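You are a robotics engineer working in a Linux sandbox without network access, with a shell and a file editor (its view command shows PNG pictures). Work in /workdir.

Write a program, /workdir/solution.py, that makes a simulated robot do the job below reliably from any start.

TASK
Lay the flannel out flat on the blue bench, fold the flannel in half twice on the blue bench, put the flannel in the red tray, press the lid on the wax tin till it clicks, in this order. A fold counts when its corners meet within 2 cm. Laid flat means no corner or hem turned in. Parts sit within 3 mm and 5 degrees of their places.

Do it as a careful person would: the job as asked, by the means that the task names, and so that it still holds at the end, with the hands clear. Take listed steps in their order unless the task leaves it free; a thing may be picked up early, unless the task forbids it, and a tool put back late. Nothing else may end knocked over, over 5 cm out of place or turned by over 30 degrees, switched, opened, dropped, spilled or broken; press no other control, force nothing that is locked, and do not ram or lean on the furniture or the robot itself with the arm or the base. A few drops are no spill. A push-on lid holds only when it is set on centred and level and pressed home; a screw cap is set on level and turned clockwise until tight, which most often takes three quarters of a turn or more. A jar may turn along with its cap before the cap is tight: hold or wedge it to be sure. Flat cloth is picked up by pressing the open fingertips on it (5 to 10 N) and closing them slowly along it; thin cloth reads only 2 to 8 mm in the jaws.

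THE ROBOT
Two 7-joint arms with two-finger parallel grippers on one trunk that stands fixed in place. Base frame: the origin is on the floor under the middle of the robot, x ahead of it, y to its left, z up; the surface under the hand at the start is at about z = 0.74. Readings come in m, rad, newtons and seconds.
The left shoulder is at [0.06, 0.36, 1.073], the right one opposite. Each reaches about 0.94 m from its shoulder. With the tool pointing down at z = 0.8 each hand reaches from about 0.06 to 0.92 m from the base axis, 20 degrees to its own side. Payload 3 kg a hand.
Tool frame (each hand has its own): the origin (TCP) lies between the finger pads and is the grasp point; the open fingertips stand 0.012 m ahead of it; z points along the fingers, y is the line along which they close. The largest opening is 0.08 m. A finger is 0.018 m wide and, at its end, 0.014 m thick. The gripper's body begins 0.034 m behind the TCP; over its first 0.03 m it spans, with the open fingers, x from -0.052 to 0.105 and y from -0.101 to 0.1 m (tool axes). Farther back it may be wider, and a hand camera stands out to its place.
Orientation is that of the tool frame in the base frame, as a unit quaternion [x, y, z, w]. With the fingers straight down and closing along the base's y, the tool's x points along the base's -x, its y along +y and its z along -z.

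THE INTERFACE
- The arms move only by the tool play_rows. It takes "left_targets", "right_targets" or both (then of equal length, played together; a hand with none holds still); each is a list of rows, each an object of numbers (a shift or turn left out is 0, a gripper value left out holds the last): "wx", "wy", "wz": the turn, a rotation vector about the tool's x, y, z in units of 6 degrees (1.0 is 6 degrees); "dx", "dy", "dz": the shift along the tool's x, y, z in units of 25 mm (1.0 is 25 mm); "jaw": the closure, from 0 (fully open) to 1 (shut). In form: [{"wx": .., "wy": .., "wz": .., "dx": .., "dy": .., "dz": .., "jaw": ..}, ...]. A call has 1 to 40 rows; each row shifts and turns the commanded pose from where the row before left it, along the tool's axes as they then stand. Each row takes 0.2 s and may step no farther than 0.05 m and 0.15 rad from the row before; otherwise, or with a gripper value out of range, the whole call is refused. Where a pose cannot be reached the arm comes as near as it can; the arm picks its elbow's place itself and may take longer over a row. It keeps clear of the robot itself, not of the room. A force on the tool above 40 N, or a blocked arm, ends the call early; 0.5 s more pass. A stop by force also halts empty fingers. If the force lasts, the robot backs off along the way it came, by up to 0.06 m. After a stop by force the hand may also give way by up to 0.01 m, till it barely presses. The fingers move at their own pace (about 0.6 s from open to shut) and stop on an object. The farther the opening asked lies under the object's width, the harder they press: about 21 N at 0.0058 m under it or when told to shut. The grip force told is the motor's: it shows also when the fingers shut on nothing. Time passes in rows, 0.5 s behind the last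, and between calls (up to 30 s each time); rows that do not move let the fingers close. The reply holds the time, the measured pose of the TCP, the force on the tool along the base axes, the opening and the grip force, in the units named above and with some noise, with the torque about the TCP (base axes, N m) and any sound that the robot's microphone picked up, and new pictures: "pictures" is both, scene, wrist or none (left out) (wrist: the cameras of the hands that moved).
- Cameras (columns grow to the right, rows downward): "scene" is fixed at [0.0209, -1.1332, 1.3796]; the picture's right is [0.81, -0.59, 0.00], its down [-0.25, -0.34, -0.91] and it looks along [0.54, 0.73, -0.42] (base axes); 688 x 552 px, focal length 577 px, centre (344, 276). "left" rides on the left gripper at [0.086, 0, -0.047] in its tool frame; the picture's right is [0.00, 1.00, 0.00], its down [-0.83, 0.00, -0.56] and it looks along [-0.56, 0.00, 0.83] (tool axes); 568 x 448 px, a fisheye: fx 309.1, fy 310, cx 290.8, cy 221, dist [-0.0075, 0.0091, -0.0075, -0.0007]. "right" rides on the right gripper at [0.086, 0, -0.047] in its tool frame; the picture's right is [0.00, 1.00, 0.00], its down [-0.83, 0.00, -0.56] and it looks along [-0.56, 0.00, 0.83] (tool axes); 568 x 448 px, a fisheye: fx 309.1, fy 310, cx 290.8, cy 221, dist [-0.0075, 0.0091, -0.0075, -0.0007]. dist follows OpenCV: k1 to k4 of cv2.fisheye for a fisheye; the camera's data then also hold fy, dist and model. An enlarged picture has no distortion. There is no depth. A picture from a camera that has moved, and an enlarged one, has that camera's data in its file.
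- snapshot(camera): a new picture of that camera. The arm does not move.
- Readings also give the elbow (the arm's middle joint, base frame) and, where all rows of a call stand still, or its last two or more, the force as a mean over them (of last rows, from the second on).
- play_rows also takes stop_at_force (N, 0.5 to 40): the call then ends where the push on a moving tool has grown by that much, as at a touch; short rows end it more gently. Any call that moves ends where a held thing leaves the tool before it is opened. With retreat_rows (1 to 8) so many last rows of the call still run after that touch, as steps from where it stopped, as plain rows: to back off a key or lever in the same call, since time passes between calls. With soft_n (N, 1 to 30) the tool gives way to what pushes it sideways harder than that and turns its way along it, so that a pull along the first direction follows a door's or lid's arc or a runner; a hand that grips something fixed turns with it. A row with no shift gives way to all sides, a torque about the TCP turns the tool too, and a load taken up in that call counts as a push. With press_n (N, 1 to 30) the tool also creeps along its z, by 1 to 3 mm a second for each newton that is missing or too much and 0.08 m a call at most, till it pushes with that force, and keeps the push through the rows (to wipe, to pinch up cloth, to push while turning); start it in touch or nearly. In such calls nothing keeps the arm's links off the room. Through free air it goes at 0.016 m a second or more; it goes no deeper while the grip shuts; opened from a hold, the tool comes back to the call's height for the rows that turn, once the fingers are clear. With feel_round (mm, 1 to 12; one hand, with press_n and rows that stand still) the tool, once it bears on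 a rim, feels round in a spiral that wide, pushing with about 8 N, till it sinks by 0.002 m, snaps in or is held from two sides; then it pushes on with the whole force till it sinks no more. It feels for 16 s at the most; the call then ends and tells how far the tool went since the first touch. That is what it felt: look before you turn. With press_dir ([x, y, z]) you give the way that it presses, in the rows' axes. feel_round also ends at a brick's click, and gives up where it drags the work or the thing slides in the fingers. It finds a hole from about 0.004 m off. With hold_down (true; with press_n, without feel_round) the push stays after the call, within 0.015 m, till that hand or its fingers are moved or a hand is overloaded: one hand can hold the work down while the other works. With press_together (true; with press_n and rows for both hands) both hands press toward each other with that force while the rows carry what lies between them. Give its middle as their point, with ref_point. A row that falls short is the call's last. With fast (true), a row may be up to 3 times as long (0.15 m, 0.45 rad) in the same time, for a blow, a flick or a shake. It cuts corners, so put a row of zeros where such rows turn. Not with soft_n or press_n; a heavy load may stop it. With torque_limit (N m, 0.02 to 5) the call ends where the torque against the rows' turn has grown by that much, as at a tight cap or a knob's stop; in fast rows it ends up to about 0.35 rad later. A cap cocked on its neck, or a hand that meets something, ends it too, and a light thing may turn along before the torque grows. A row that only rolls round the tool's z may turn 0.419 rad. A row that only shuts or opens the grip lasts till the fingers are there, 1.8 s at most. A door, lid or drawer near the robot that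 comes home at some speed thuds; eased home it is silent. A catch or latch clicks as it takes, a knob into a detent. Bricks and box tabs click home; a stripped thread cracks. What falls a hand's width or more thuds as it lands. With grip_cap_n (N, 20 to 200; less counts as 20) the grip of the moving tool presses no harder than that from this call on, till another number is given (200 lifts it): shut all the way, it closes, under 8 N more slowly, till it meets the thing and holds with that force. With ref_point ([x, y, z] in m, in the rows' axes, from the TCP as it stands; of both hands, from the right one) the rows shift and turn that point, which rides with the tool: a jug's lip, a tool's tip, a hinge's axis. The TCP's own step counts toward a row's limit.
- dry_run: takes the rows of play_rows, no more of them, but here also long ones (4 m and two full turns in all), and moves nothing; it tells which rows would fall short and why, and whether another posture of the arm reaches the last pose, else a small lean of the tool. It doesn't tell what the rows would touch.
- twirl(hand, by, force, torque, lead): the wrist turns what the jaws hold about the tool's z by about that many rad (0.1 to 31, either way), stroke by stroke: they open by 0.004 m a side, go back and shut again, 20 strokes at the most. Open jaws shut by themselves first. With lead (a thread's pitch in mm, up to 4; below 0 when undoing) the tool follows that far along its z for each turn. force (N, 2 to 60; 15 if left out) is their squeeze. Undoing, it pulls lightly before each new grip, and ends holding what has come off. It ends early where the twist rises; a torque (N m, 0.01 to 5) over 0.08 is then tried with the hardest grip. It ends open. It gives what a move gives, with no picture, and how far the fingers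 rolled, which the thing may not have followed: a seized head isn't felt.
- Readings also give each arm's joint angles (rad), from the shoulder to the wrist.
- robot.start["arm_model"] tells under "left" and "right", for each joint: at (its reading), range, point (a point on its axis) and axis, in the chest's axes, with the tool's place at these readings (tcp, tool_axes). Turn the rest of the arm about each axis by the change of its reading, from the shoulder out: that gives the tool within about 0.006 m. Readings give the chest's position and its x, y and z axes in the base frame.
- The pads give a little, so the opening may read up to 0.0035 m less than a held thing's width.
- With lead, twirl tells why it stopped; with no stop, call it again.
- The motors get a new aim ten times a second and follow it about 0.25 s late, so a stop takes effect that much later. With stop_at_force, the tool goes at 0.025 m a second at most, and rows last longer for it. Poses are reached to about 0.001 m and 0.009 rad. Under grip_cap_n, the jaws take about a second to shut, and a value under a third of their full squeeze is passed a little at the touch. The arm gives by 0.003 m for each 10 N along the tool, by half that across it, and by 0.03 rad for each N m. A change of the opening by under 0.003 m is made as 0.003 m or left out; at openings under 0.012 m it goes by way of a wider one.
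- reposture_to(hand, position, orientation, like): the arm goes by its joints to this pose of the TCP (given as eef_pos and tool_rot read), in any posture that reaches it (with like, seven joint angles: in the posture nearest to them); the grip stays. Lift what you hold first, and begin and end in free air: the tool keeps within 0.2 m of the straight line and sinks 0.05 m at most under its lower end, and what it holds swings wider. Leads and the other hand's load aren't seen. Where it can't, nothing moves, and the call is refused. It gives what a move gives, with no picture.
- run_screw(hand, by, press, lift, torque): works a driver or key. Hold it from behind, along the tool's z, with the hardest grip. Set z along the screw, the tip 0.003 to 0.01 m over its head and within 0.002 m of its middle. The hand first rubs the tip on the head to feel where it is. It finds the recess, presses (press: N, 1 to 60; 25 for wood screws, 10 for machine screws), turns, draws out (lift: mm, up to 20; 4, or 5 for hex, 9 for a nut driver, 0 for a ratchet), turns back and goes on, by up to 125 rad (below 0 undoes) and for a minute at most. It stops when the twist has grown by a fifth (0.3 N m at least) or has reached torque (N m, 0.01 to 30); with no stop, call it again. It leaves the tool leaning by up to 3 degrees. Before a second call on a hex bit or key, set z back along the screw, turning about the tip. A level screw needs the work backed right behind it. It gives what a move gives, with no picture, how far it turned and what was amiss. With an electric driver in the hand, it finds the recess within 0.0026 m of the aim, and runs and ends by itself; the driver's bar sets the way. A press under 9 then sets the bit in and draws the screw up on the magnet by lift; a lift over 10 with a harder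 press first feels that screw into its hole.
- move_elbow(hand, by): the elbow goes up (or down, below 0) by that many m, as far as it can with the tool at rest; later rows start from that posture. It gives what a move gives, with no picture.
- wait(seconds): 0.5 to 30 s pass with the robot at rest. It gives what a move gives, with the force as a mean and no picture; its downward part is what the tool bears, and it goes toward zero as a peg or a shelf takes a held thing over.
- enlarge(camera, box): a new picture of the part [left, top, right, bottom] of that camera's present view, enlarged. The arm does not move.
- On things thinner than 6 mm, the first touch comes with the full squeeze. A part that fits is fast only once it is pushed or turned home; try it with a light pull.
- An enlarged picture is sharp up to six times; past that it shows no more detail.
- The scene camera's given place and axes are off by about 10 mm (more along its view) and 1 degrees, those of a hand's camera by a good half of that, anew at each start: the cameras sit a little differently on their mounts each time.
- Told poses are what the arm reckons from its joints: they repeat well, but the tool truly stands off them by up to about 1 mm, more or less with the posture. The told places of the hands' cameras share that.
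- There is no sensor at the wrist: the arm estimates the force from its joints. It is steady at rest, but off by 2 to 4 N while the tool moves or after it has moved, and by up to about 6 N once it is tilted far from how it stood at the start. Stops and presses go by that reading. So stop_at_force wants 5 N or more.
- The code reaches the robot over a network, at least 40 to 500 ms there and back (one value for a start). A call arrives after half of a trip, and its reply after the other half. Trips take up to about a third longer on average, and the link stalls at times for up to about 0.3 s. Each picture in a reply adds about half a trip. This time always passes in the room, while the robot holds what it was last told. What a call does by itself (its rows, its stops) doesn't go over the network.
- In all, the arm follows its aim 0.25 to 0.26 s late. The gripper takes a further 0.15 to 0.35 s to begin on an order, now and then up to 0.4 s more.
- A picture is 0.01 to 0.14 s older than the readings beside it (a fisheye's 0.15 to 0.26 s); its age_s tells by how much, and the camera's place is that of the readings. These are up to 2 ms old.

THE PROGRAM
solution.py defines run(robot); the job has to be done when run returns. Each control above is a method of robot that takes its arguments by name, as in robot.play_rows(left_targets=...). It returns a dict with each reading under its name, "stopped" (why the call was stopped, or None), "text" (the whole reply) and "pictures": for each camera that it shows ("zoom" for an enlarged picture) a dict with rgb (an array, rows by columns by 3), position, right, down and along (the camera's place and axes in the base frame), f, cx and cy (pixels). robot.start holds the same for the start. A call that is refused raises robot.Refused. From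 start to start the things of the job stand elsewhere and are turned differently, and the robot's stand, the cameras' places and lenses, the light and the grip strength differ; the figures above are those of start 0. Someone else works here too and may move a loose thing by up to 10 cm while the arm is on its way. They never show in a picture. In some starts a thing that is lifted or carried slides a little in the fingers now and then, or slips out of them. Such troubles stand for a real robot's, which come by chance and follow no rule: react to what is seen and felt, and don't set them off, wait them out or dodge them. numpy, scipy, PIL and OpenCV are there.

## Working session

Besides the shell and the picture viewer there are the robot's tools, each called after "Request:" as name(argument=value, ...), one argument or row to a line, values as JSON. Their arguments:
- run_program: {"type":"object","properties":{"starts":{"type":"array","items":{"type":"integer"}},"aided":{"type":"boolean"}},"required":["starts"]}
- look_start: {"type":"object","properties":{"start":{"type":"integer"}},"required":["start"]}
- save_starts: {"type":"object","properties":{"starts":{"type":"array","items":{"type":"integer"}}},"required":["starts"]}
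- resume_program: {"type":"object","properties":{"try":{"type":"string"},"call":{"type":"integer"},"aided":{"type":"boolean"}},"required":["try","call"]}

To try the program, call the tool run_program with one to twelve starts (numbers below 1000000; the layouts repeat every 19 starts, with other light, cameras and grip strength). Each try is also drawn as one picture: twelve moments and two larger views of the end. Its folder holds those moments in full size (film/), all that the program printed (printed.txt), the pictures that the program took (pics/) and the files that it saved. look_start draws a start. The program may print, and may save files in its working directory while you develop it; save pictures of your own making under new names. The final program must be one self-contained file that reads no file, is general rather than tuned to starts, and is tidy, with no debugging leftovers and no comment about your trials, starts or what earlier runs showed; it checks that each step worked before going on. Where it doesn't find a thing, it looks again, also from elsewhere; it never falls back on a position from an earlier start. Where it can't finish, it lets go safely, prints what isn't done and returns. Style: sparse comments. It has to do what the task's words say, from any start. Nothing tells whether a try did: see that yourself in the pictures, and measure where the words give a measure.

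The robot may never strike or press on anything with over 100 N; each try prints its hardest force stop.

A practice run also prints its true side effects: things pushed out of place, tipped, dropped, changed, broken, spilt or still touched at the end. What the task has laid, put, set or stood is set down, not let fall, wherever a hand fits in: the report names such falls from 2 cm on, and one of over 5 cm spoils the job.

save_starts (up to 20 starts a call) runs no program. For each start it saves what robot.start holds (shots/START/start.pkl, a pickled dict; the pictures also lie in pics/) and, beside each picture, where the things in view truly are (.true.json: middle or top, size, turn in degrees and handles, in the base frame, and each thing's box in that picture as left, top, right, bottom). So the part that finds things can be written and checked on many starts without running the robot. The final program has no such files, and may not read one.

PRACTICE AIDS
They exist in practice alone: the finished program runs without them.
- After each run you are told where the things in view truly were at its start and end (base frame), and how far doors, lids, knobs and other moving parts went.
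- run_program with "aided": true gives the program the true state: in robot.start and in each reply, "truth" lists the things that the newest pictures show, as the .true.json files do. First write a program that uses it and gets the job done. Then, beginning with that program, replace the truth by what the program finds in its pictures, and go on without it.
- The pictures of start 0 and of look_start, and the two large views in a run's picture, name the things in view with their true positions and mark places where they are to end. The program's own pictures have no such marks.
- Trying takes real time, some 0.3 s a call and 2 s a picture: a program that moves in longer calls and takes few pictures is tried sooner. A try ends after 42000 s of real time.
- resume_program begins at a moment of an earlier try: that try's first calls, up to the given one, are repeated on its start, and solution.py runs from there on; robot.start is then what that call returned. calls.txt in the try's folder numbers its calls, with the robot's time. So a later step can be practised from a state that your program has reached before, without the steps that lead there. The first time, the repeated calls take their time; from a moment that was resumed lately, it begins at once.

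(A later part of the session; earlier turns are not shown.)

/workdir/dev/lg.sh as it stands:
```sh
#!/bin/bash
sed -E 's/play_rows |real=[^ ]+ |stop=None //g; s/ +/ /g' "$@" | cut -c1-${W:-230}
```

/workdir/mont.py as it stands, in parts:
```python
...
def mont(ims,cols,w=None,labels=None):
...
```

View /workdir/tmp/m.png

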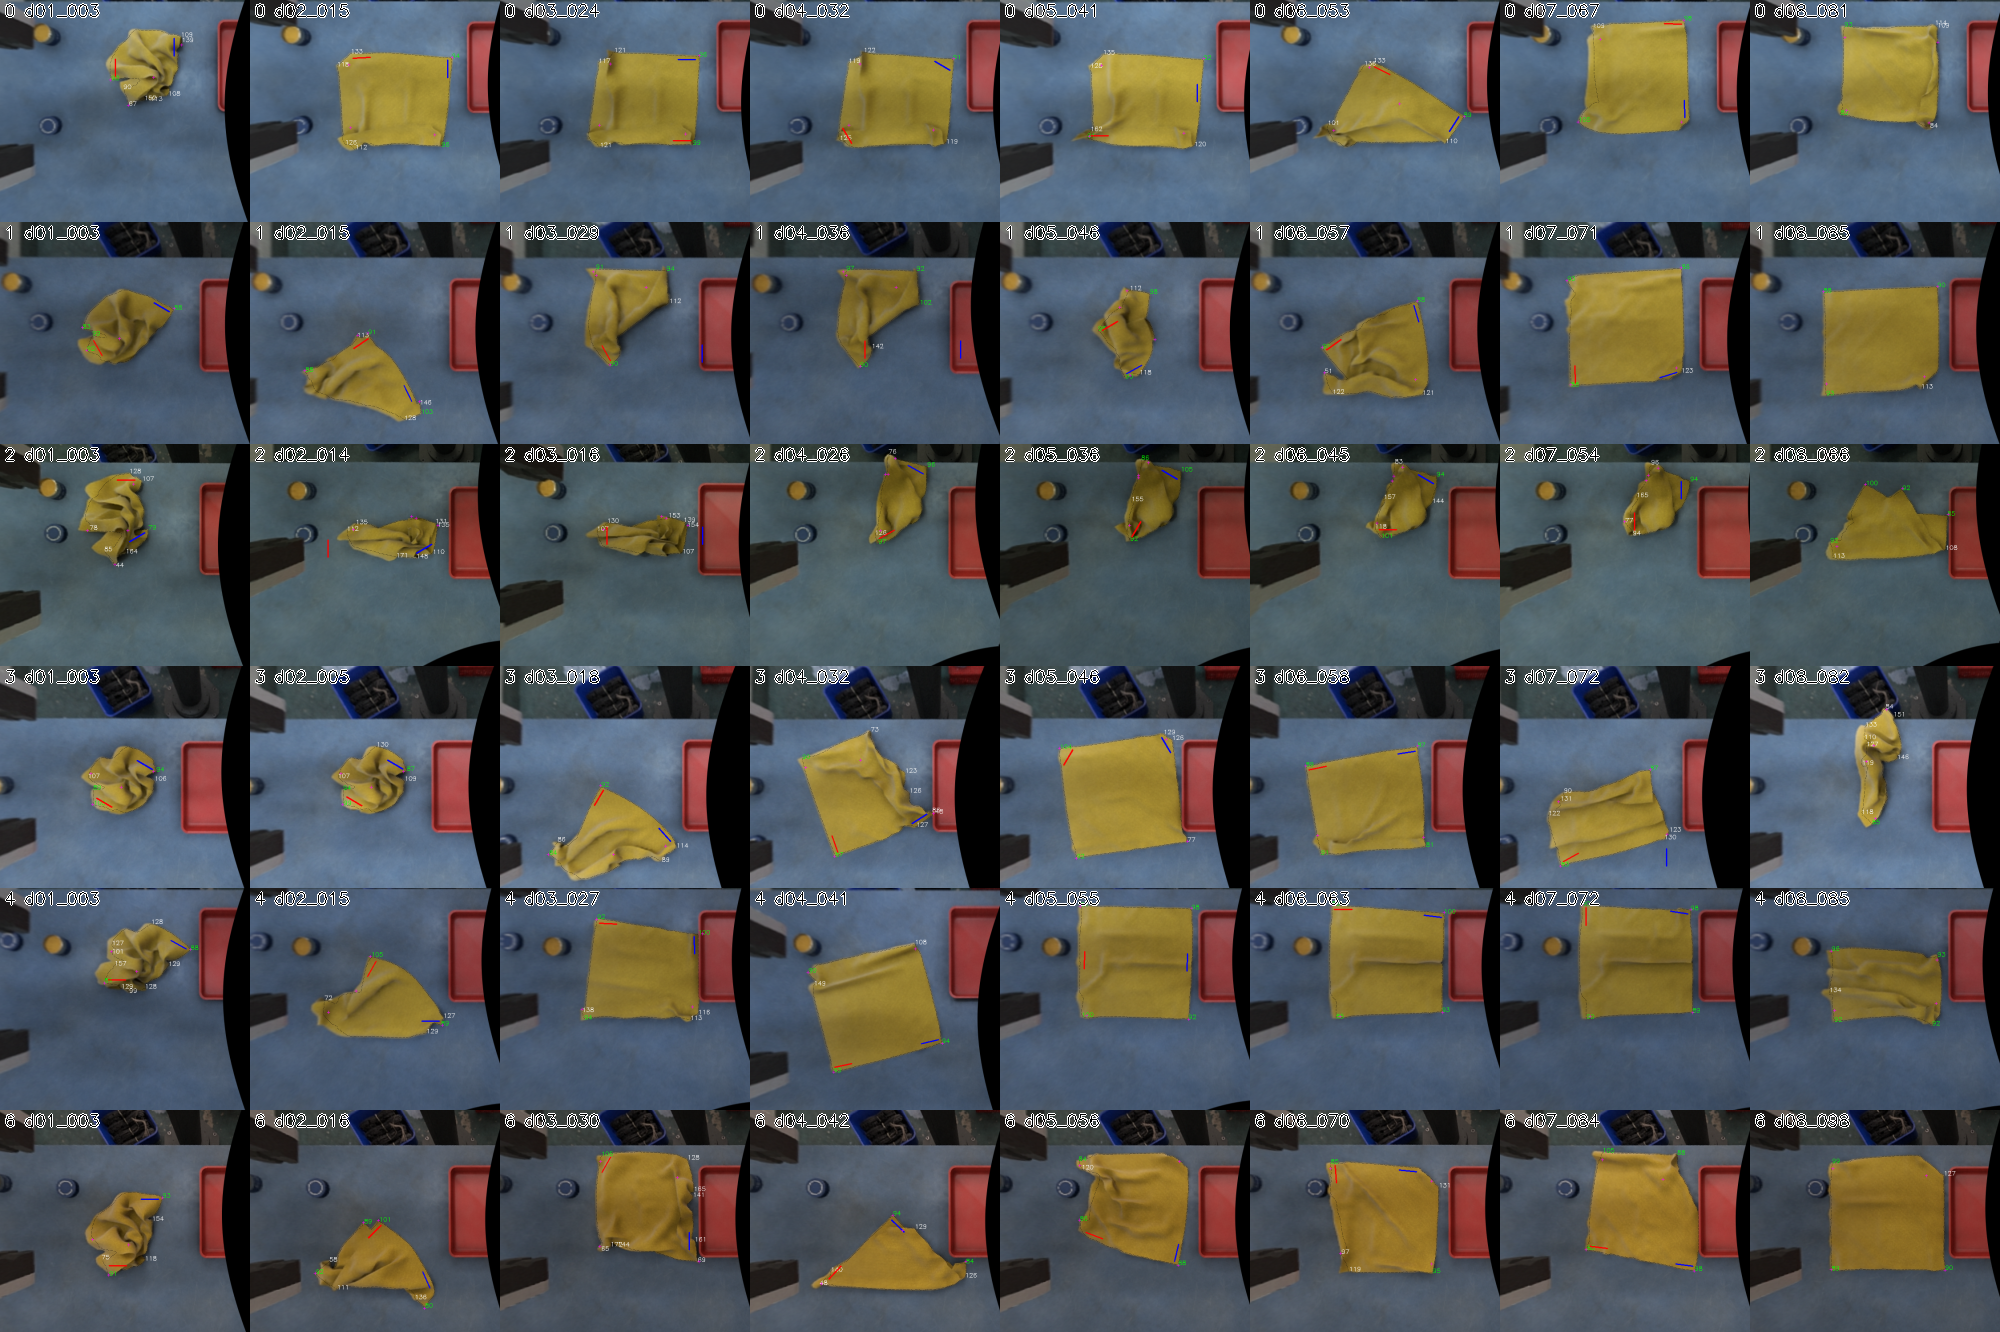

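```bash
cd /workdir; W=200 dev/lg.sh runs/010_start3/log.txt | awk '/^#59 /,/^#72 /' | grep -v BARE; echo; W=200 dev/lg.sh runs/010_start4/log.txt | awk '/^#49 /,/^#72 /' | grep -v BARE; echo;  grep -A3 "40 N" runs/010_start4/log.txt | cut -c1-420
```

```text
#59 t=175.4 l:[ 0.5028 -0.0239 0.8407 8.6042 0.1229] F[1.8, -1.5, -0.1] w0.0454 g0.1 r:[ 0.5487 -0.2818 0.841 11.8201 0.1022] F[0.5, -0.1, -1.1] w0.0451 g0.0
 TRUE [[0.484, 0.01, 0.741], [0.543, -0.318, 0.741], [0.746, -0.283, 0.745], [0.752, 0.027, 0.743]] 0.82 0.763
#60 t=177.3 l:[ 0.5032 -0.0233 0.7653 8.4896 -0.3429] F[-0.3, 0.6, 0.5] w0.0454 g0.1 r:[ 0.5489 -0.2829 0.7648 11.9341 0.1139] F[-0.9, -0.1, 1.1] w0.0451 g0.1
#61 t=179.1 l:[ 0.5034 -0.0239 0.7543 8.4895 -0.2201] F[-2.5, 0.0, 8.0] w0.0454 g0.0 r:[ 0.5492 -0.2834 0.7585 11.934 0.102 ] F[-0.8, 0.5, 1.5] w0.0451 g0.2
#62 t=180.6 l:[ 0.5073 -0.0422 0.7543 8.4895 -0.2201] F[0.7, 0.8, 7.8] w0.0454 g0.0 r:[ 0.5461 -0.2646 0.7541 12.174 -0.114 ] F[-0.1, -0.6, 5.9] w0.0453 g0.2
#63 t=186.4 l:[ 0.5072 -0.0439 0.7543 8.3755 0.0167] F[0.6, -1.0, 8.7] w0.0029 g6.5 r:[ 0.5457 -0.2629 0.7538 12.1741 0.1261] F[0.1, 1.5, 6.1] w0.0025 g21.7
#64 t=187.5 l:[ 0.5055 -0.0419 0.7763 8.3761 -0.3597] F[1.1, -4.6, -1.7] w0.0029 g5.9 r:[ 0.5452 -0.2629 0.7768 12.1749 -0.2644] F[-1.2, 4.2, 0.1] w0.0025 g21.3
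#65 t=190.3 l:[ 0.5493 -0.0069 1.1225 -1.2602 0.1121] F[1.1, -4.3, -1.9] w0.003 g6.3 r:[ 0.5513 -0.2317 1.1242 1.7186 -0.1128] F[0.5, 4.4, -0.9] w0.0025 g21.4
#66 t=191.6 stop=stopped in row 3 (right hand): the force on the tool changed by as much as was asked; the commanded pose now lies on the row's line, as far along as t l:[ 0.5478 -0.0066 1.1233 -1.489
TAUT 0.22482001690241019 5.75 was 0.22505778923876846
SITE -0.515 [ 0.498 -0.222] 19 -1 0.214 room 0.017 0.059 spare 0.164 0.004 gap 0.062 0.111
#67 t=195.3 l:[ 0.8428 0.0112 1.089 17.237 32.1143] F[1.1, -0.8, 0.9] w0.0029 g6.7 r:[ 0.9108 -0.1975 1.0889 20.7508 33.7701] F[-1.1, 0.9, 0.4] w0.0025 g21.6
 TRUE [[0.843, 0.017, 1.057], [0.925, -0.217, 1.052], [0.958, -0.259, 0.819], [0.87, 0.037, 0.818]] 0.15 1.102
#68 t=199.2 l:[ 0.6107 -0.0704 0.8954 17.7189 -0.0176] F[1.4, -1.9, -0.7] w0.0029 g6.1 r:[ 0.667 -0.2771 0.8802 20.8447 0.4299] F[-0.3, 0.5, 1.3] w0.0025 g21.6
 TEXT left hand out of reach, approached as far as the arm can: row 12 (row 12: the arm would meet the other arm; short by 0.021 m and 0.0 rad)
#69 t=201.0 l:[ 0.6104 -0.0708 0.8834 17.7189 -0.0176] F[0.3, -0.6, 0.0] w0.0029 g6.2 r:[ 0.6672 -0.2775 0.8762 20.8654 0.4302] F[0.0, 0.2, 1.2] w0.0025 g21.6
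#70 t=203.1 l:[ 0.6105 -0.0708 0.8836 17.7189 -0.0176] F[0.3, -0.5, 0.0] w0.0454 g0.0 r:[ 0.6672 -0.2775 0.8764 20.845 0.4506] F[0.1, 0.2, 1.2] w0.0454 g0.0
#71 t=204.7 l:[ 0.6029 -0.0491 0.8763 17.7189 -0.0176] F[0.6, -0.9, -1.4] w0.0454 g0.0 r:[ 0.6744 -0.2981 0.8704 20.8447 0.4299] F[-0.1, -0.1, 0.8] w0.0454 g0.0
#72 t=208.4 l:[ 0.6207 -0.0171 1.0799 -89.8381 -0.1619] F[-0.1, -0.1, -1.0] w0.0454 g0.1 r:[ 0.6209 -0.3176 1.0809 90.081 -0.162 ] F[-0.3, 1.0, 0.0] w0.0454 g0.0

#49 t=125.5 stop=stopped in row 2 (right hand): the force on the tool changed by as much as was asked; the commanded pose now lies on the row's line, as far along as t l:[ 0.5486 -0.0096 1.124 -0.8015
TAUT 0.22381286826275204 2.45 was 0.22356332686488944
SITE -0.145 [ 0.614 -0.084] 0 1 0.217 room 0.023 0.074 spare 0.144 0.383 gap 0.072 0.115
#50 t=128.4 l:[ 0.2146 0.0247 1.0892 -0.6878 0.116 ] F[1.3, -1.4, 0.8] w0.0024 g32.0 r:[ 0.2147 -0.1932 1.0887 -3.322 0.1045] F[-1.7, 0.5, 1.5] w0.0024 g31.8
 TRUE [[0.224, 0.072, 0.802], [0.216, -0.243, 0.801], [0.229, -0.201, 1.043], [0.231, 0.026, 1.059]] 0.17 1.092
#51 t=133.3 l:[ 0.613 0.0228 0.7624 -1.1459 -0.0011] F[-1.6, -1.9, -0.3] w0.0024 g32.0 r:[ 0.6143 -0.1924 0.7627 -3.2078 0.0064] F[-0.3, 1.3, 0.9] w0.0024 g32.3
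#52 t=135.0 l:[ 0.6133 0.023 0.7543 -1.1459 -0.0011] F[-3.1, 0.1, 3.4] w0.0024 g32.4 r:[ 0.6142 -0.1931 0.7571 -3.2078 0.0064] F[-1.2, 1.1, 0.0] w0.0024 g31.8
#53 t=137.2 l:[ 0.6133 0.0231 0.7548 -1.0313 -0.001 ] F[-1.8, -0.2, 0.4] w0.0444 g0.2 r:[ 0.6142 -0.1931 0.7571 -3.0933 0.0062] F[-1.2, 1.0, -0.2] w0.0447 g0.2
#54 t=138.7 l:[ 0.614 0.0437 0.7544 -1.1454 0.2269] F[-1.7, -3.1, 2.3] w0.0442 g0.0 r:[ 0.6137 -0.2142 0.7546 -2.9788 0.1175] F[-1.8, 4.4, 6.2] w0.0442 g0.0
#55 t=142.4 l:[ 0.4477 0.067 1.0787 -90.1621 -0.4862] F[-1.0, 0.9, -1.8] w0.0444 g0.0 r:[ 0.4477 -0.2333 1.0785 89.6756 -0.1625] F[0.1, 1.7, 0.7] w0.0447 g0.1
 TRUE [[0.309, 0.08, 0.741], [0.303, -0.246, 0.741], [0.624, -0.226, 0.741], [0.635, 0.071, 0.741]] 0.95 0.757
SHAPE 0 off [-0.0126 -0.0083 0.0007 -0.0053] stray 0.0077 blunt 0.0060 skew 0.0047 area 0.966 [[0.626, -0.244], [0.632, 0.073], [0.311, 0.084], [0.302, -0.247]]
STAGE 0 call 55 area 0.97
SITE -0.097 [ 0.56 -0.03] 70 1 0.3 room 0.069 0.057 spare 0.094 0.158 gap 0.062 0.006
STATE 5 call 55 area 0.97 [(92, 0.9, 0.22, (322, 326)), (101, 1.7, 0.13, (326, 312)), (92, 1.3, 0.32, (309, 320)), (98, 1.5, 0.23, (321, 322))]
#56 t=145.3 l:[ 0.4686 0.0675 0.8393 -90.8911 0.0841] F[-3.8, -0.5, -0.6] w0.0444 g0.1 r:[ 0.4615 -0.2338 0.8397 88.5412 0.2441] F[-2.3, 0.6, 0.0] w0.0447 g0.0
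 TRUE [[0.309, 0.08, 0.741], [0.303, -0.246, 0.741], [0.624, -0.226, 0.741], [0.635, 0.071, 0.741]] 0.95 0.757
#57 t=147.1 l:[ 0.4687 0.0662 0.7655 -91.4584 0.16 ] F[-2.1, -0.7, 0.9] w0.0444 g0.0 r:[ 0.4605 -0.2337 0.7651 88.8656 -0.2423] F[-0.1, 0.6, 0.9] w0.0447 g0.1
#58 t=148.8 l:[ 0.4685 0.0665 0.7583 -91.4584 0.16 ] F[-1.3, -0.2, 2.3] w0.0444 g0.1 r:[ 0.4602 -0.2338 0.7586 88.8656 -0.2423] F[-0.1, 0.0, 2.1] w0.0447 g0.0
#59 t=150.7 l:[ 0.4685 0.0663 0.7593 -91.4584 0.16 ] F[-1.7, -0.4, 3.3] w0.0022 g31.7 r:[ 0.4601 -0.2339 0.7587 88.8656 -0.2423] F[0.0, 0.2, 2.2] w0.0 g25.3
#60 t=151.8 l:[ 0.4676 0.067 0.7775 -91.297 -0.1657] F[-1.1, -0.5, -0.7] w0.0022 g31.9 r:[ 0.4615 -0.2331 0.7788 88.8656 -0.2423] F[0.4, 1.4, 0.6] w0.0 g25.0
MISHAP a pinch has missed
#61 t=152.7 l:[ 0.4678 0.0669 0.7693 -91.4582 -0.1579] F[0.0, -0.2, -0.5] w0.0022 g32.3 r:[ 0.4616 -0.233 0.7787 88.8656 -0.2423] F[0.2, 1.3, 0.8] w0.0 g25.2
#62 t=154.2 l:[ 0.4677 0.0669 0.7694 -91.4582 -0.1579] F[0.1, -0.3, -0.6] w0.0449 g0.0 r:[ 0.4616 -0.233 0.7787 88.8656 -0.2423] F[0.3, 1.1, 0.7] w0.0453 g0.0
#63 t=156.8 l:[ 0.4656 0.0665 1.0801 -89.9188 0.1621] F[-1.3, -0.4, -0.5] w0.0449 g0.1 r:[ 0.4649 -0.2328 1.0801 89.5951 0.162 ] F[0.2, 1.5, -0.1] w0.0453 g0.0
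 TRUE [[0.322, 0.087, 0.741], [0.3, -0.241, 0.741], [0.626, -0.217, 0.741], [0.615, 0.083, 0.741]] 0.92 0.768
SHAPE 1 off [-0.0124 0.1248 0.006 0.1641] stray 0.0110 blunt 0.0088 skew 0.0083 area 0.931 [[0.628, -0.238], [0.613, 0.079], [0.323, 0.087], [0.299, -0.248]]
SHAPE 0 off [-0.0124 -0.0402 0.006 -0.0009] stray 0.0110 blunt 0.0088 skew 0.0083 area 0.931 [[0.628, -0.238], [0.613, 0.079], [0.323, 0.087], [0.299, -0.248]]
STAGE -1 call 63 area 0.93
HOLD hem_holds 1.2570501409693629 (array([ 0.313 , -0.2082]), array([-0.0007, 1. ])) (array([0.3325, 0.0538]), array([-0.1093, -0.994 ])) {'middle': array([ 0.3227, -0.0772]), 'turn': -4.2408949019843
STATE 6 call 63 area 0.93 [(89, 1.7, 0.07, (327, 268)), (86, 1.4, 0.21, (334, 310)), (94, 1.0, 0.23, (309, 289)), (101, 2.1, 0.27, (290, 326))]
#64 t=160.7 l:[ 0.3322 0.0537 0.8403 -6.1882 0.0124] F[-0.6, 1.7, -0.5] w0.0449 g0.0 r:[ 0.3135 -0.2095 0.84 0.2288 -0.1139] F[-1.9, -0.5, 0.1] w0.0453 g0.1
 TRUE [[0.322, 0.087, 0.741], [0.3, -0.241, 0.741], [0.626, -0.217, 0.741], [0.615, 0.083, 0.741]] 0.92 0.768
#65 t=162.7 l:[ 0.3328 0.0537 0.7644 -6.3088 -0.0063] F[-0.8, 1.2, 0.4] w0.0449 g0.0 r:[ 0.3133 -0.2082 0.7649 0.2287 0.2287] F[2.2, -0.2, 2.6] w0.0453 g0.1
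#66 t=164.5 l:[ 0.3331 0.0537 0.7544 -6.3087 0.1082] F[-3.4, 1.6, 2.6] w0.0447 g0.0 r:[ 0.3133 -0.2077 0.7613 0.2287 0.2287] F[0.5, 2.3, 1.1] w0.0453 g0.1
#67 t=166.0 l:[ 0.3322 0.0368 0.754 -6.3087 0.1082] F[0.8, 2.7, 7.1] w0.0449 g0.2 r:[ 0.3142 -0.1903 0.7562 0.229 0.1141] F[-2.0, 1.2, 1.3] w0.0453 g0.1
#68 t=168.7 l:[ 0.3317 0.0359 0.754 -6.4229 0.2161] F[0.4, 0.5, 5.1] w0.0024 g32.6 r:[ 0.3143 -0.1903 0.7564 0.2287 0.2287] F[-1.2, -0.6, 0.3] w0.0 g24.6
#69 t=169.6 l:[ 0.3311 0.0369 0.776 -6.4229 -0.337 ] F[-1.7, -1.2, -1.0] w0.0024 g32.2 r:[ 0.3147 -0.1905 0.7788 0.229 0.1141] F[-0.3, -0.7, -1.6] w0.0 g25.1
MISHAP a pinch has missed
#70 t=170.6 l:[ 0.3314 0.0367 0.7694 -6.4238 0.1337] F[-1.1, 0.6, 0.1] w0.0024 g31.5 r:[ 0.3145 -0.1905 0.7787 0.2287 0.2287] F[-0.5, -0.3, -1.3] w0.0 g25.1
#71 t=172.4 l:[ 0.3312 0.0366 0.7696 -6.4235 0.1273] F[-1.2, 0.4, 0.1] w0.0447 g0.0 r:[ 0.3143 -0.1909 0.7786 -0.1139 -0.3435] F[-1.5, 1.0, -0.2] w0.0451 g0.0
#72 t=177.1 l:[ 0.4635 0.0693 1.0798 -89.5142 -0.1607] F[-1.3, -0.4, -1.4] w0.0447 g0.0 r:[ 0.4634 -0.2317 1.0806 89.8384 0.2428] F[-0.7, -1.0, 0.4] w0.0451 g0.1

#81 play_rows t=202.0 real=33.5 stop=stopped in row 12 (right hand): the force on the tool passed its limit at 40 N (the readings are from after the stop); the commanded pose is now the m l:[ 0.8162  0.0816  1.0903  1.7192 15.7557] F[-2.9, -0.2, -1.3] w0.0031 g5.3 r:[  0.8746  -0.1825   1.0876 100.0429  23.2226] F[-4.6, 0.2, -0.8] w0.0024 g32.5
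    TRUE [[0.812, 0.084, 1.058], [0.876, -0.2, 1.063], [0.881, -0.206, 0.794], [0.858, 0.121, 0.802]] 0.15 1.097
MISHAP stopped in row 12 (right hand): the force on the tool passed its limit at 40 N (the readings are from after the stop); the commanded pose is now the measured one
SITE -0.025 [ 0.602 -0.084] 0 1 0.27 room 0.045 0.071 spare 0.168 0.267 gap 0.125 0.055
#82 play_rows t=207.0 real=42.7 stop=None l:[  0.3322   0.0503   1.2062 -10.4406  -0.3423] F[-2.3, -0.6, 0.5] w0.0029 g5.4 r:[ 0.3322 -0.219   1.2077 87.731  -0.2446] F[0.4, 0.2, -0.7] w0.0024 g32.0
#83 play_rows t=210.9 real=49.6 stop=None l:[  0.6025   0.0508   0.7725 -10.7826  -0.2065] F[-1.2, 0.6, -0.3] w0.0029 g5.5 r:[ 0.602  -0.22    0.7724 87.5691 -0.0034] F[-1.6, 2.4, 1.4] w0.0024 g31.8
```

```bash
cd /workdir; python3 - <<'E'
import sys,glob,cv2,os
sys.path.insert(0,'/workdir'); from mont import mont
f=[];lab=[]
for s in (1,3,4,6):
    sc=sorted(glob.glob(f'runs/010_start{s}/pics/*scene.png'))[1:]
    for x in sc[-5:]: f.append(x); lab.append(f'{s} '+os.path.basename(x)[:3])
cv2.imwrite('tmp/m.png',mont(f,5,400,lab))
E
W=170 dev/lg.sh runs/009_start3/log.txt | grep -v TRUE | sed -n '19,36p' | sed -E 's/\[ ?0\.6[0-9]+ -?0\.[0-9]+ (0\.7[0-9]+) [^]]*\]/z\1/g'
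```

```text
#17 t=106.1 l:z0.777 F[-0.1, -0.5, -0.6] w0.0501 g0.0 r:z0.7784 F[0.2, 1.1, -0.1] w0.0504 g0.1
VARIANT 2
#18 t=107.5 l:z0.7562 F[-0.3, -1.0, -0.4] w0.0501 g0.0 r:z0.7561 F[0.5, 1.3, -0.1] w0.0504 g0.1
#19 t=108.7 l:z0.7542 F[-1.7, 0.3, 6.4] w0.0503 g0.4 r:z0.7538 F[-2.2, 0.8, 7.7] w0.0505 g0.6
#20 t=116.5 l:z0.7546 F[-2.1, -0.7, 7.9] w0.0042 g4.1 r:z0.7537 F[0.2, 0.6, 7.2] w0.0037 g2.9
#21 t=118.0 l:z0.7746 F[0.5, -0.4, -0.4] w0.0025 g23.4 r:z0.7766 F[-1.0, 1.0, -0.9] w0.0025 g23.9
#22 t=119.4 l:z0.7564 F[-0.6, -0.4, 0.8] w0.0025 g24.4 r:z0.7561 F[-0.7, -0.3, -0.8] w0.0025 g23.6
#23 t=120.6 l:z0.7543 F[-0.6, -1.1, 4.4] w0.0025 g23.4 r:z0.7541 F[-1.4, -0.8, 5.0] w0.0025 g24.1
#24 t=122.8 l:z0.7547 F[-0.1, -0.7, 3.1] w0.0499 g0.1 r:z0.7543 F[-1.0, -0.3, 1.0] w0.0499 g0.1
#25 t=123.9 l:z0.7772 F[-1.5, -2.4, -0.4] w0.0504 g0.1 r:z0.7769 F[-0.2, 1.1, -0.1] w0.0503 g0.0
VARIANT 3
#26 t=125.4 l:z0.7565 F[-0.6, -1.0, -0.7] w0.0504 g0.1 r:z0.7556 F[-0.2, 0.3, -1.0] w0.0503 g0.0
#27 t=126.5 l:z0.7544 F[0.1, -0.5, 7.2] w0.0504 g0.6 r:z0.7538 F[-3.3, 0.2, 9.9] w0.0504 g0.1
#28 t=132.3 l:z0.7544 F[-0.3, -1.8, 6.6] w0.005 g4.4 r:z0.7538 F[-2.8, 0.9, 10.6] w0.005 g3.0
#29 t=133.8 l:z0.775 F[0.2, -1.5, -0.3] w0.0025 g23.5 r:z0.775 F[-0.6, 1.2, -0.2] w0.0025 g23.7
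#30 t=135.3 l:z0.7564 F[0.3, -0.7, -1.2] w0.0025 g24.2 r:z0.7561 F[-0.6, 1.4, 0.7] w0.0025 g23.9
#31 t=136.4 l:z0.7547 F[-0.5, -0.2, 4.0] w0.0025 g23.8 r:z0.7541 F[-1.1, 0.3, 2.7] w0.0025 g23.9
#32 t=143.6 l:z0.7542 F[0.5, -1.5, 4.9] w0.0493 g0.0 r:z0.754 F[0.2, 0.7, 2.2] w0.0496 g0.1
```

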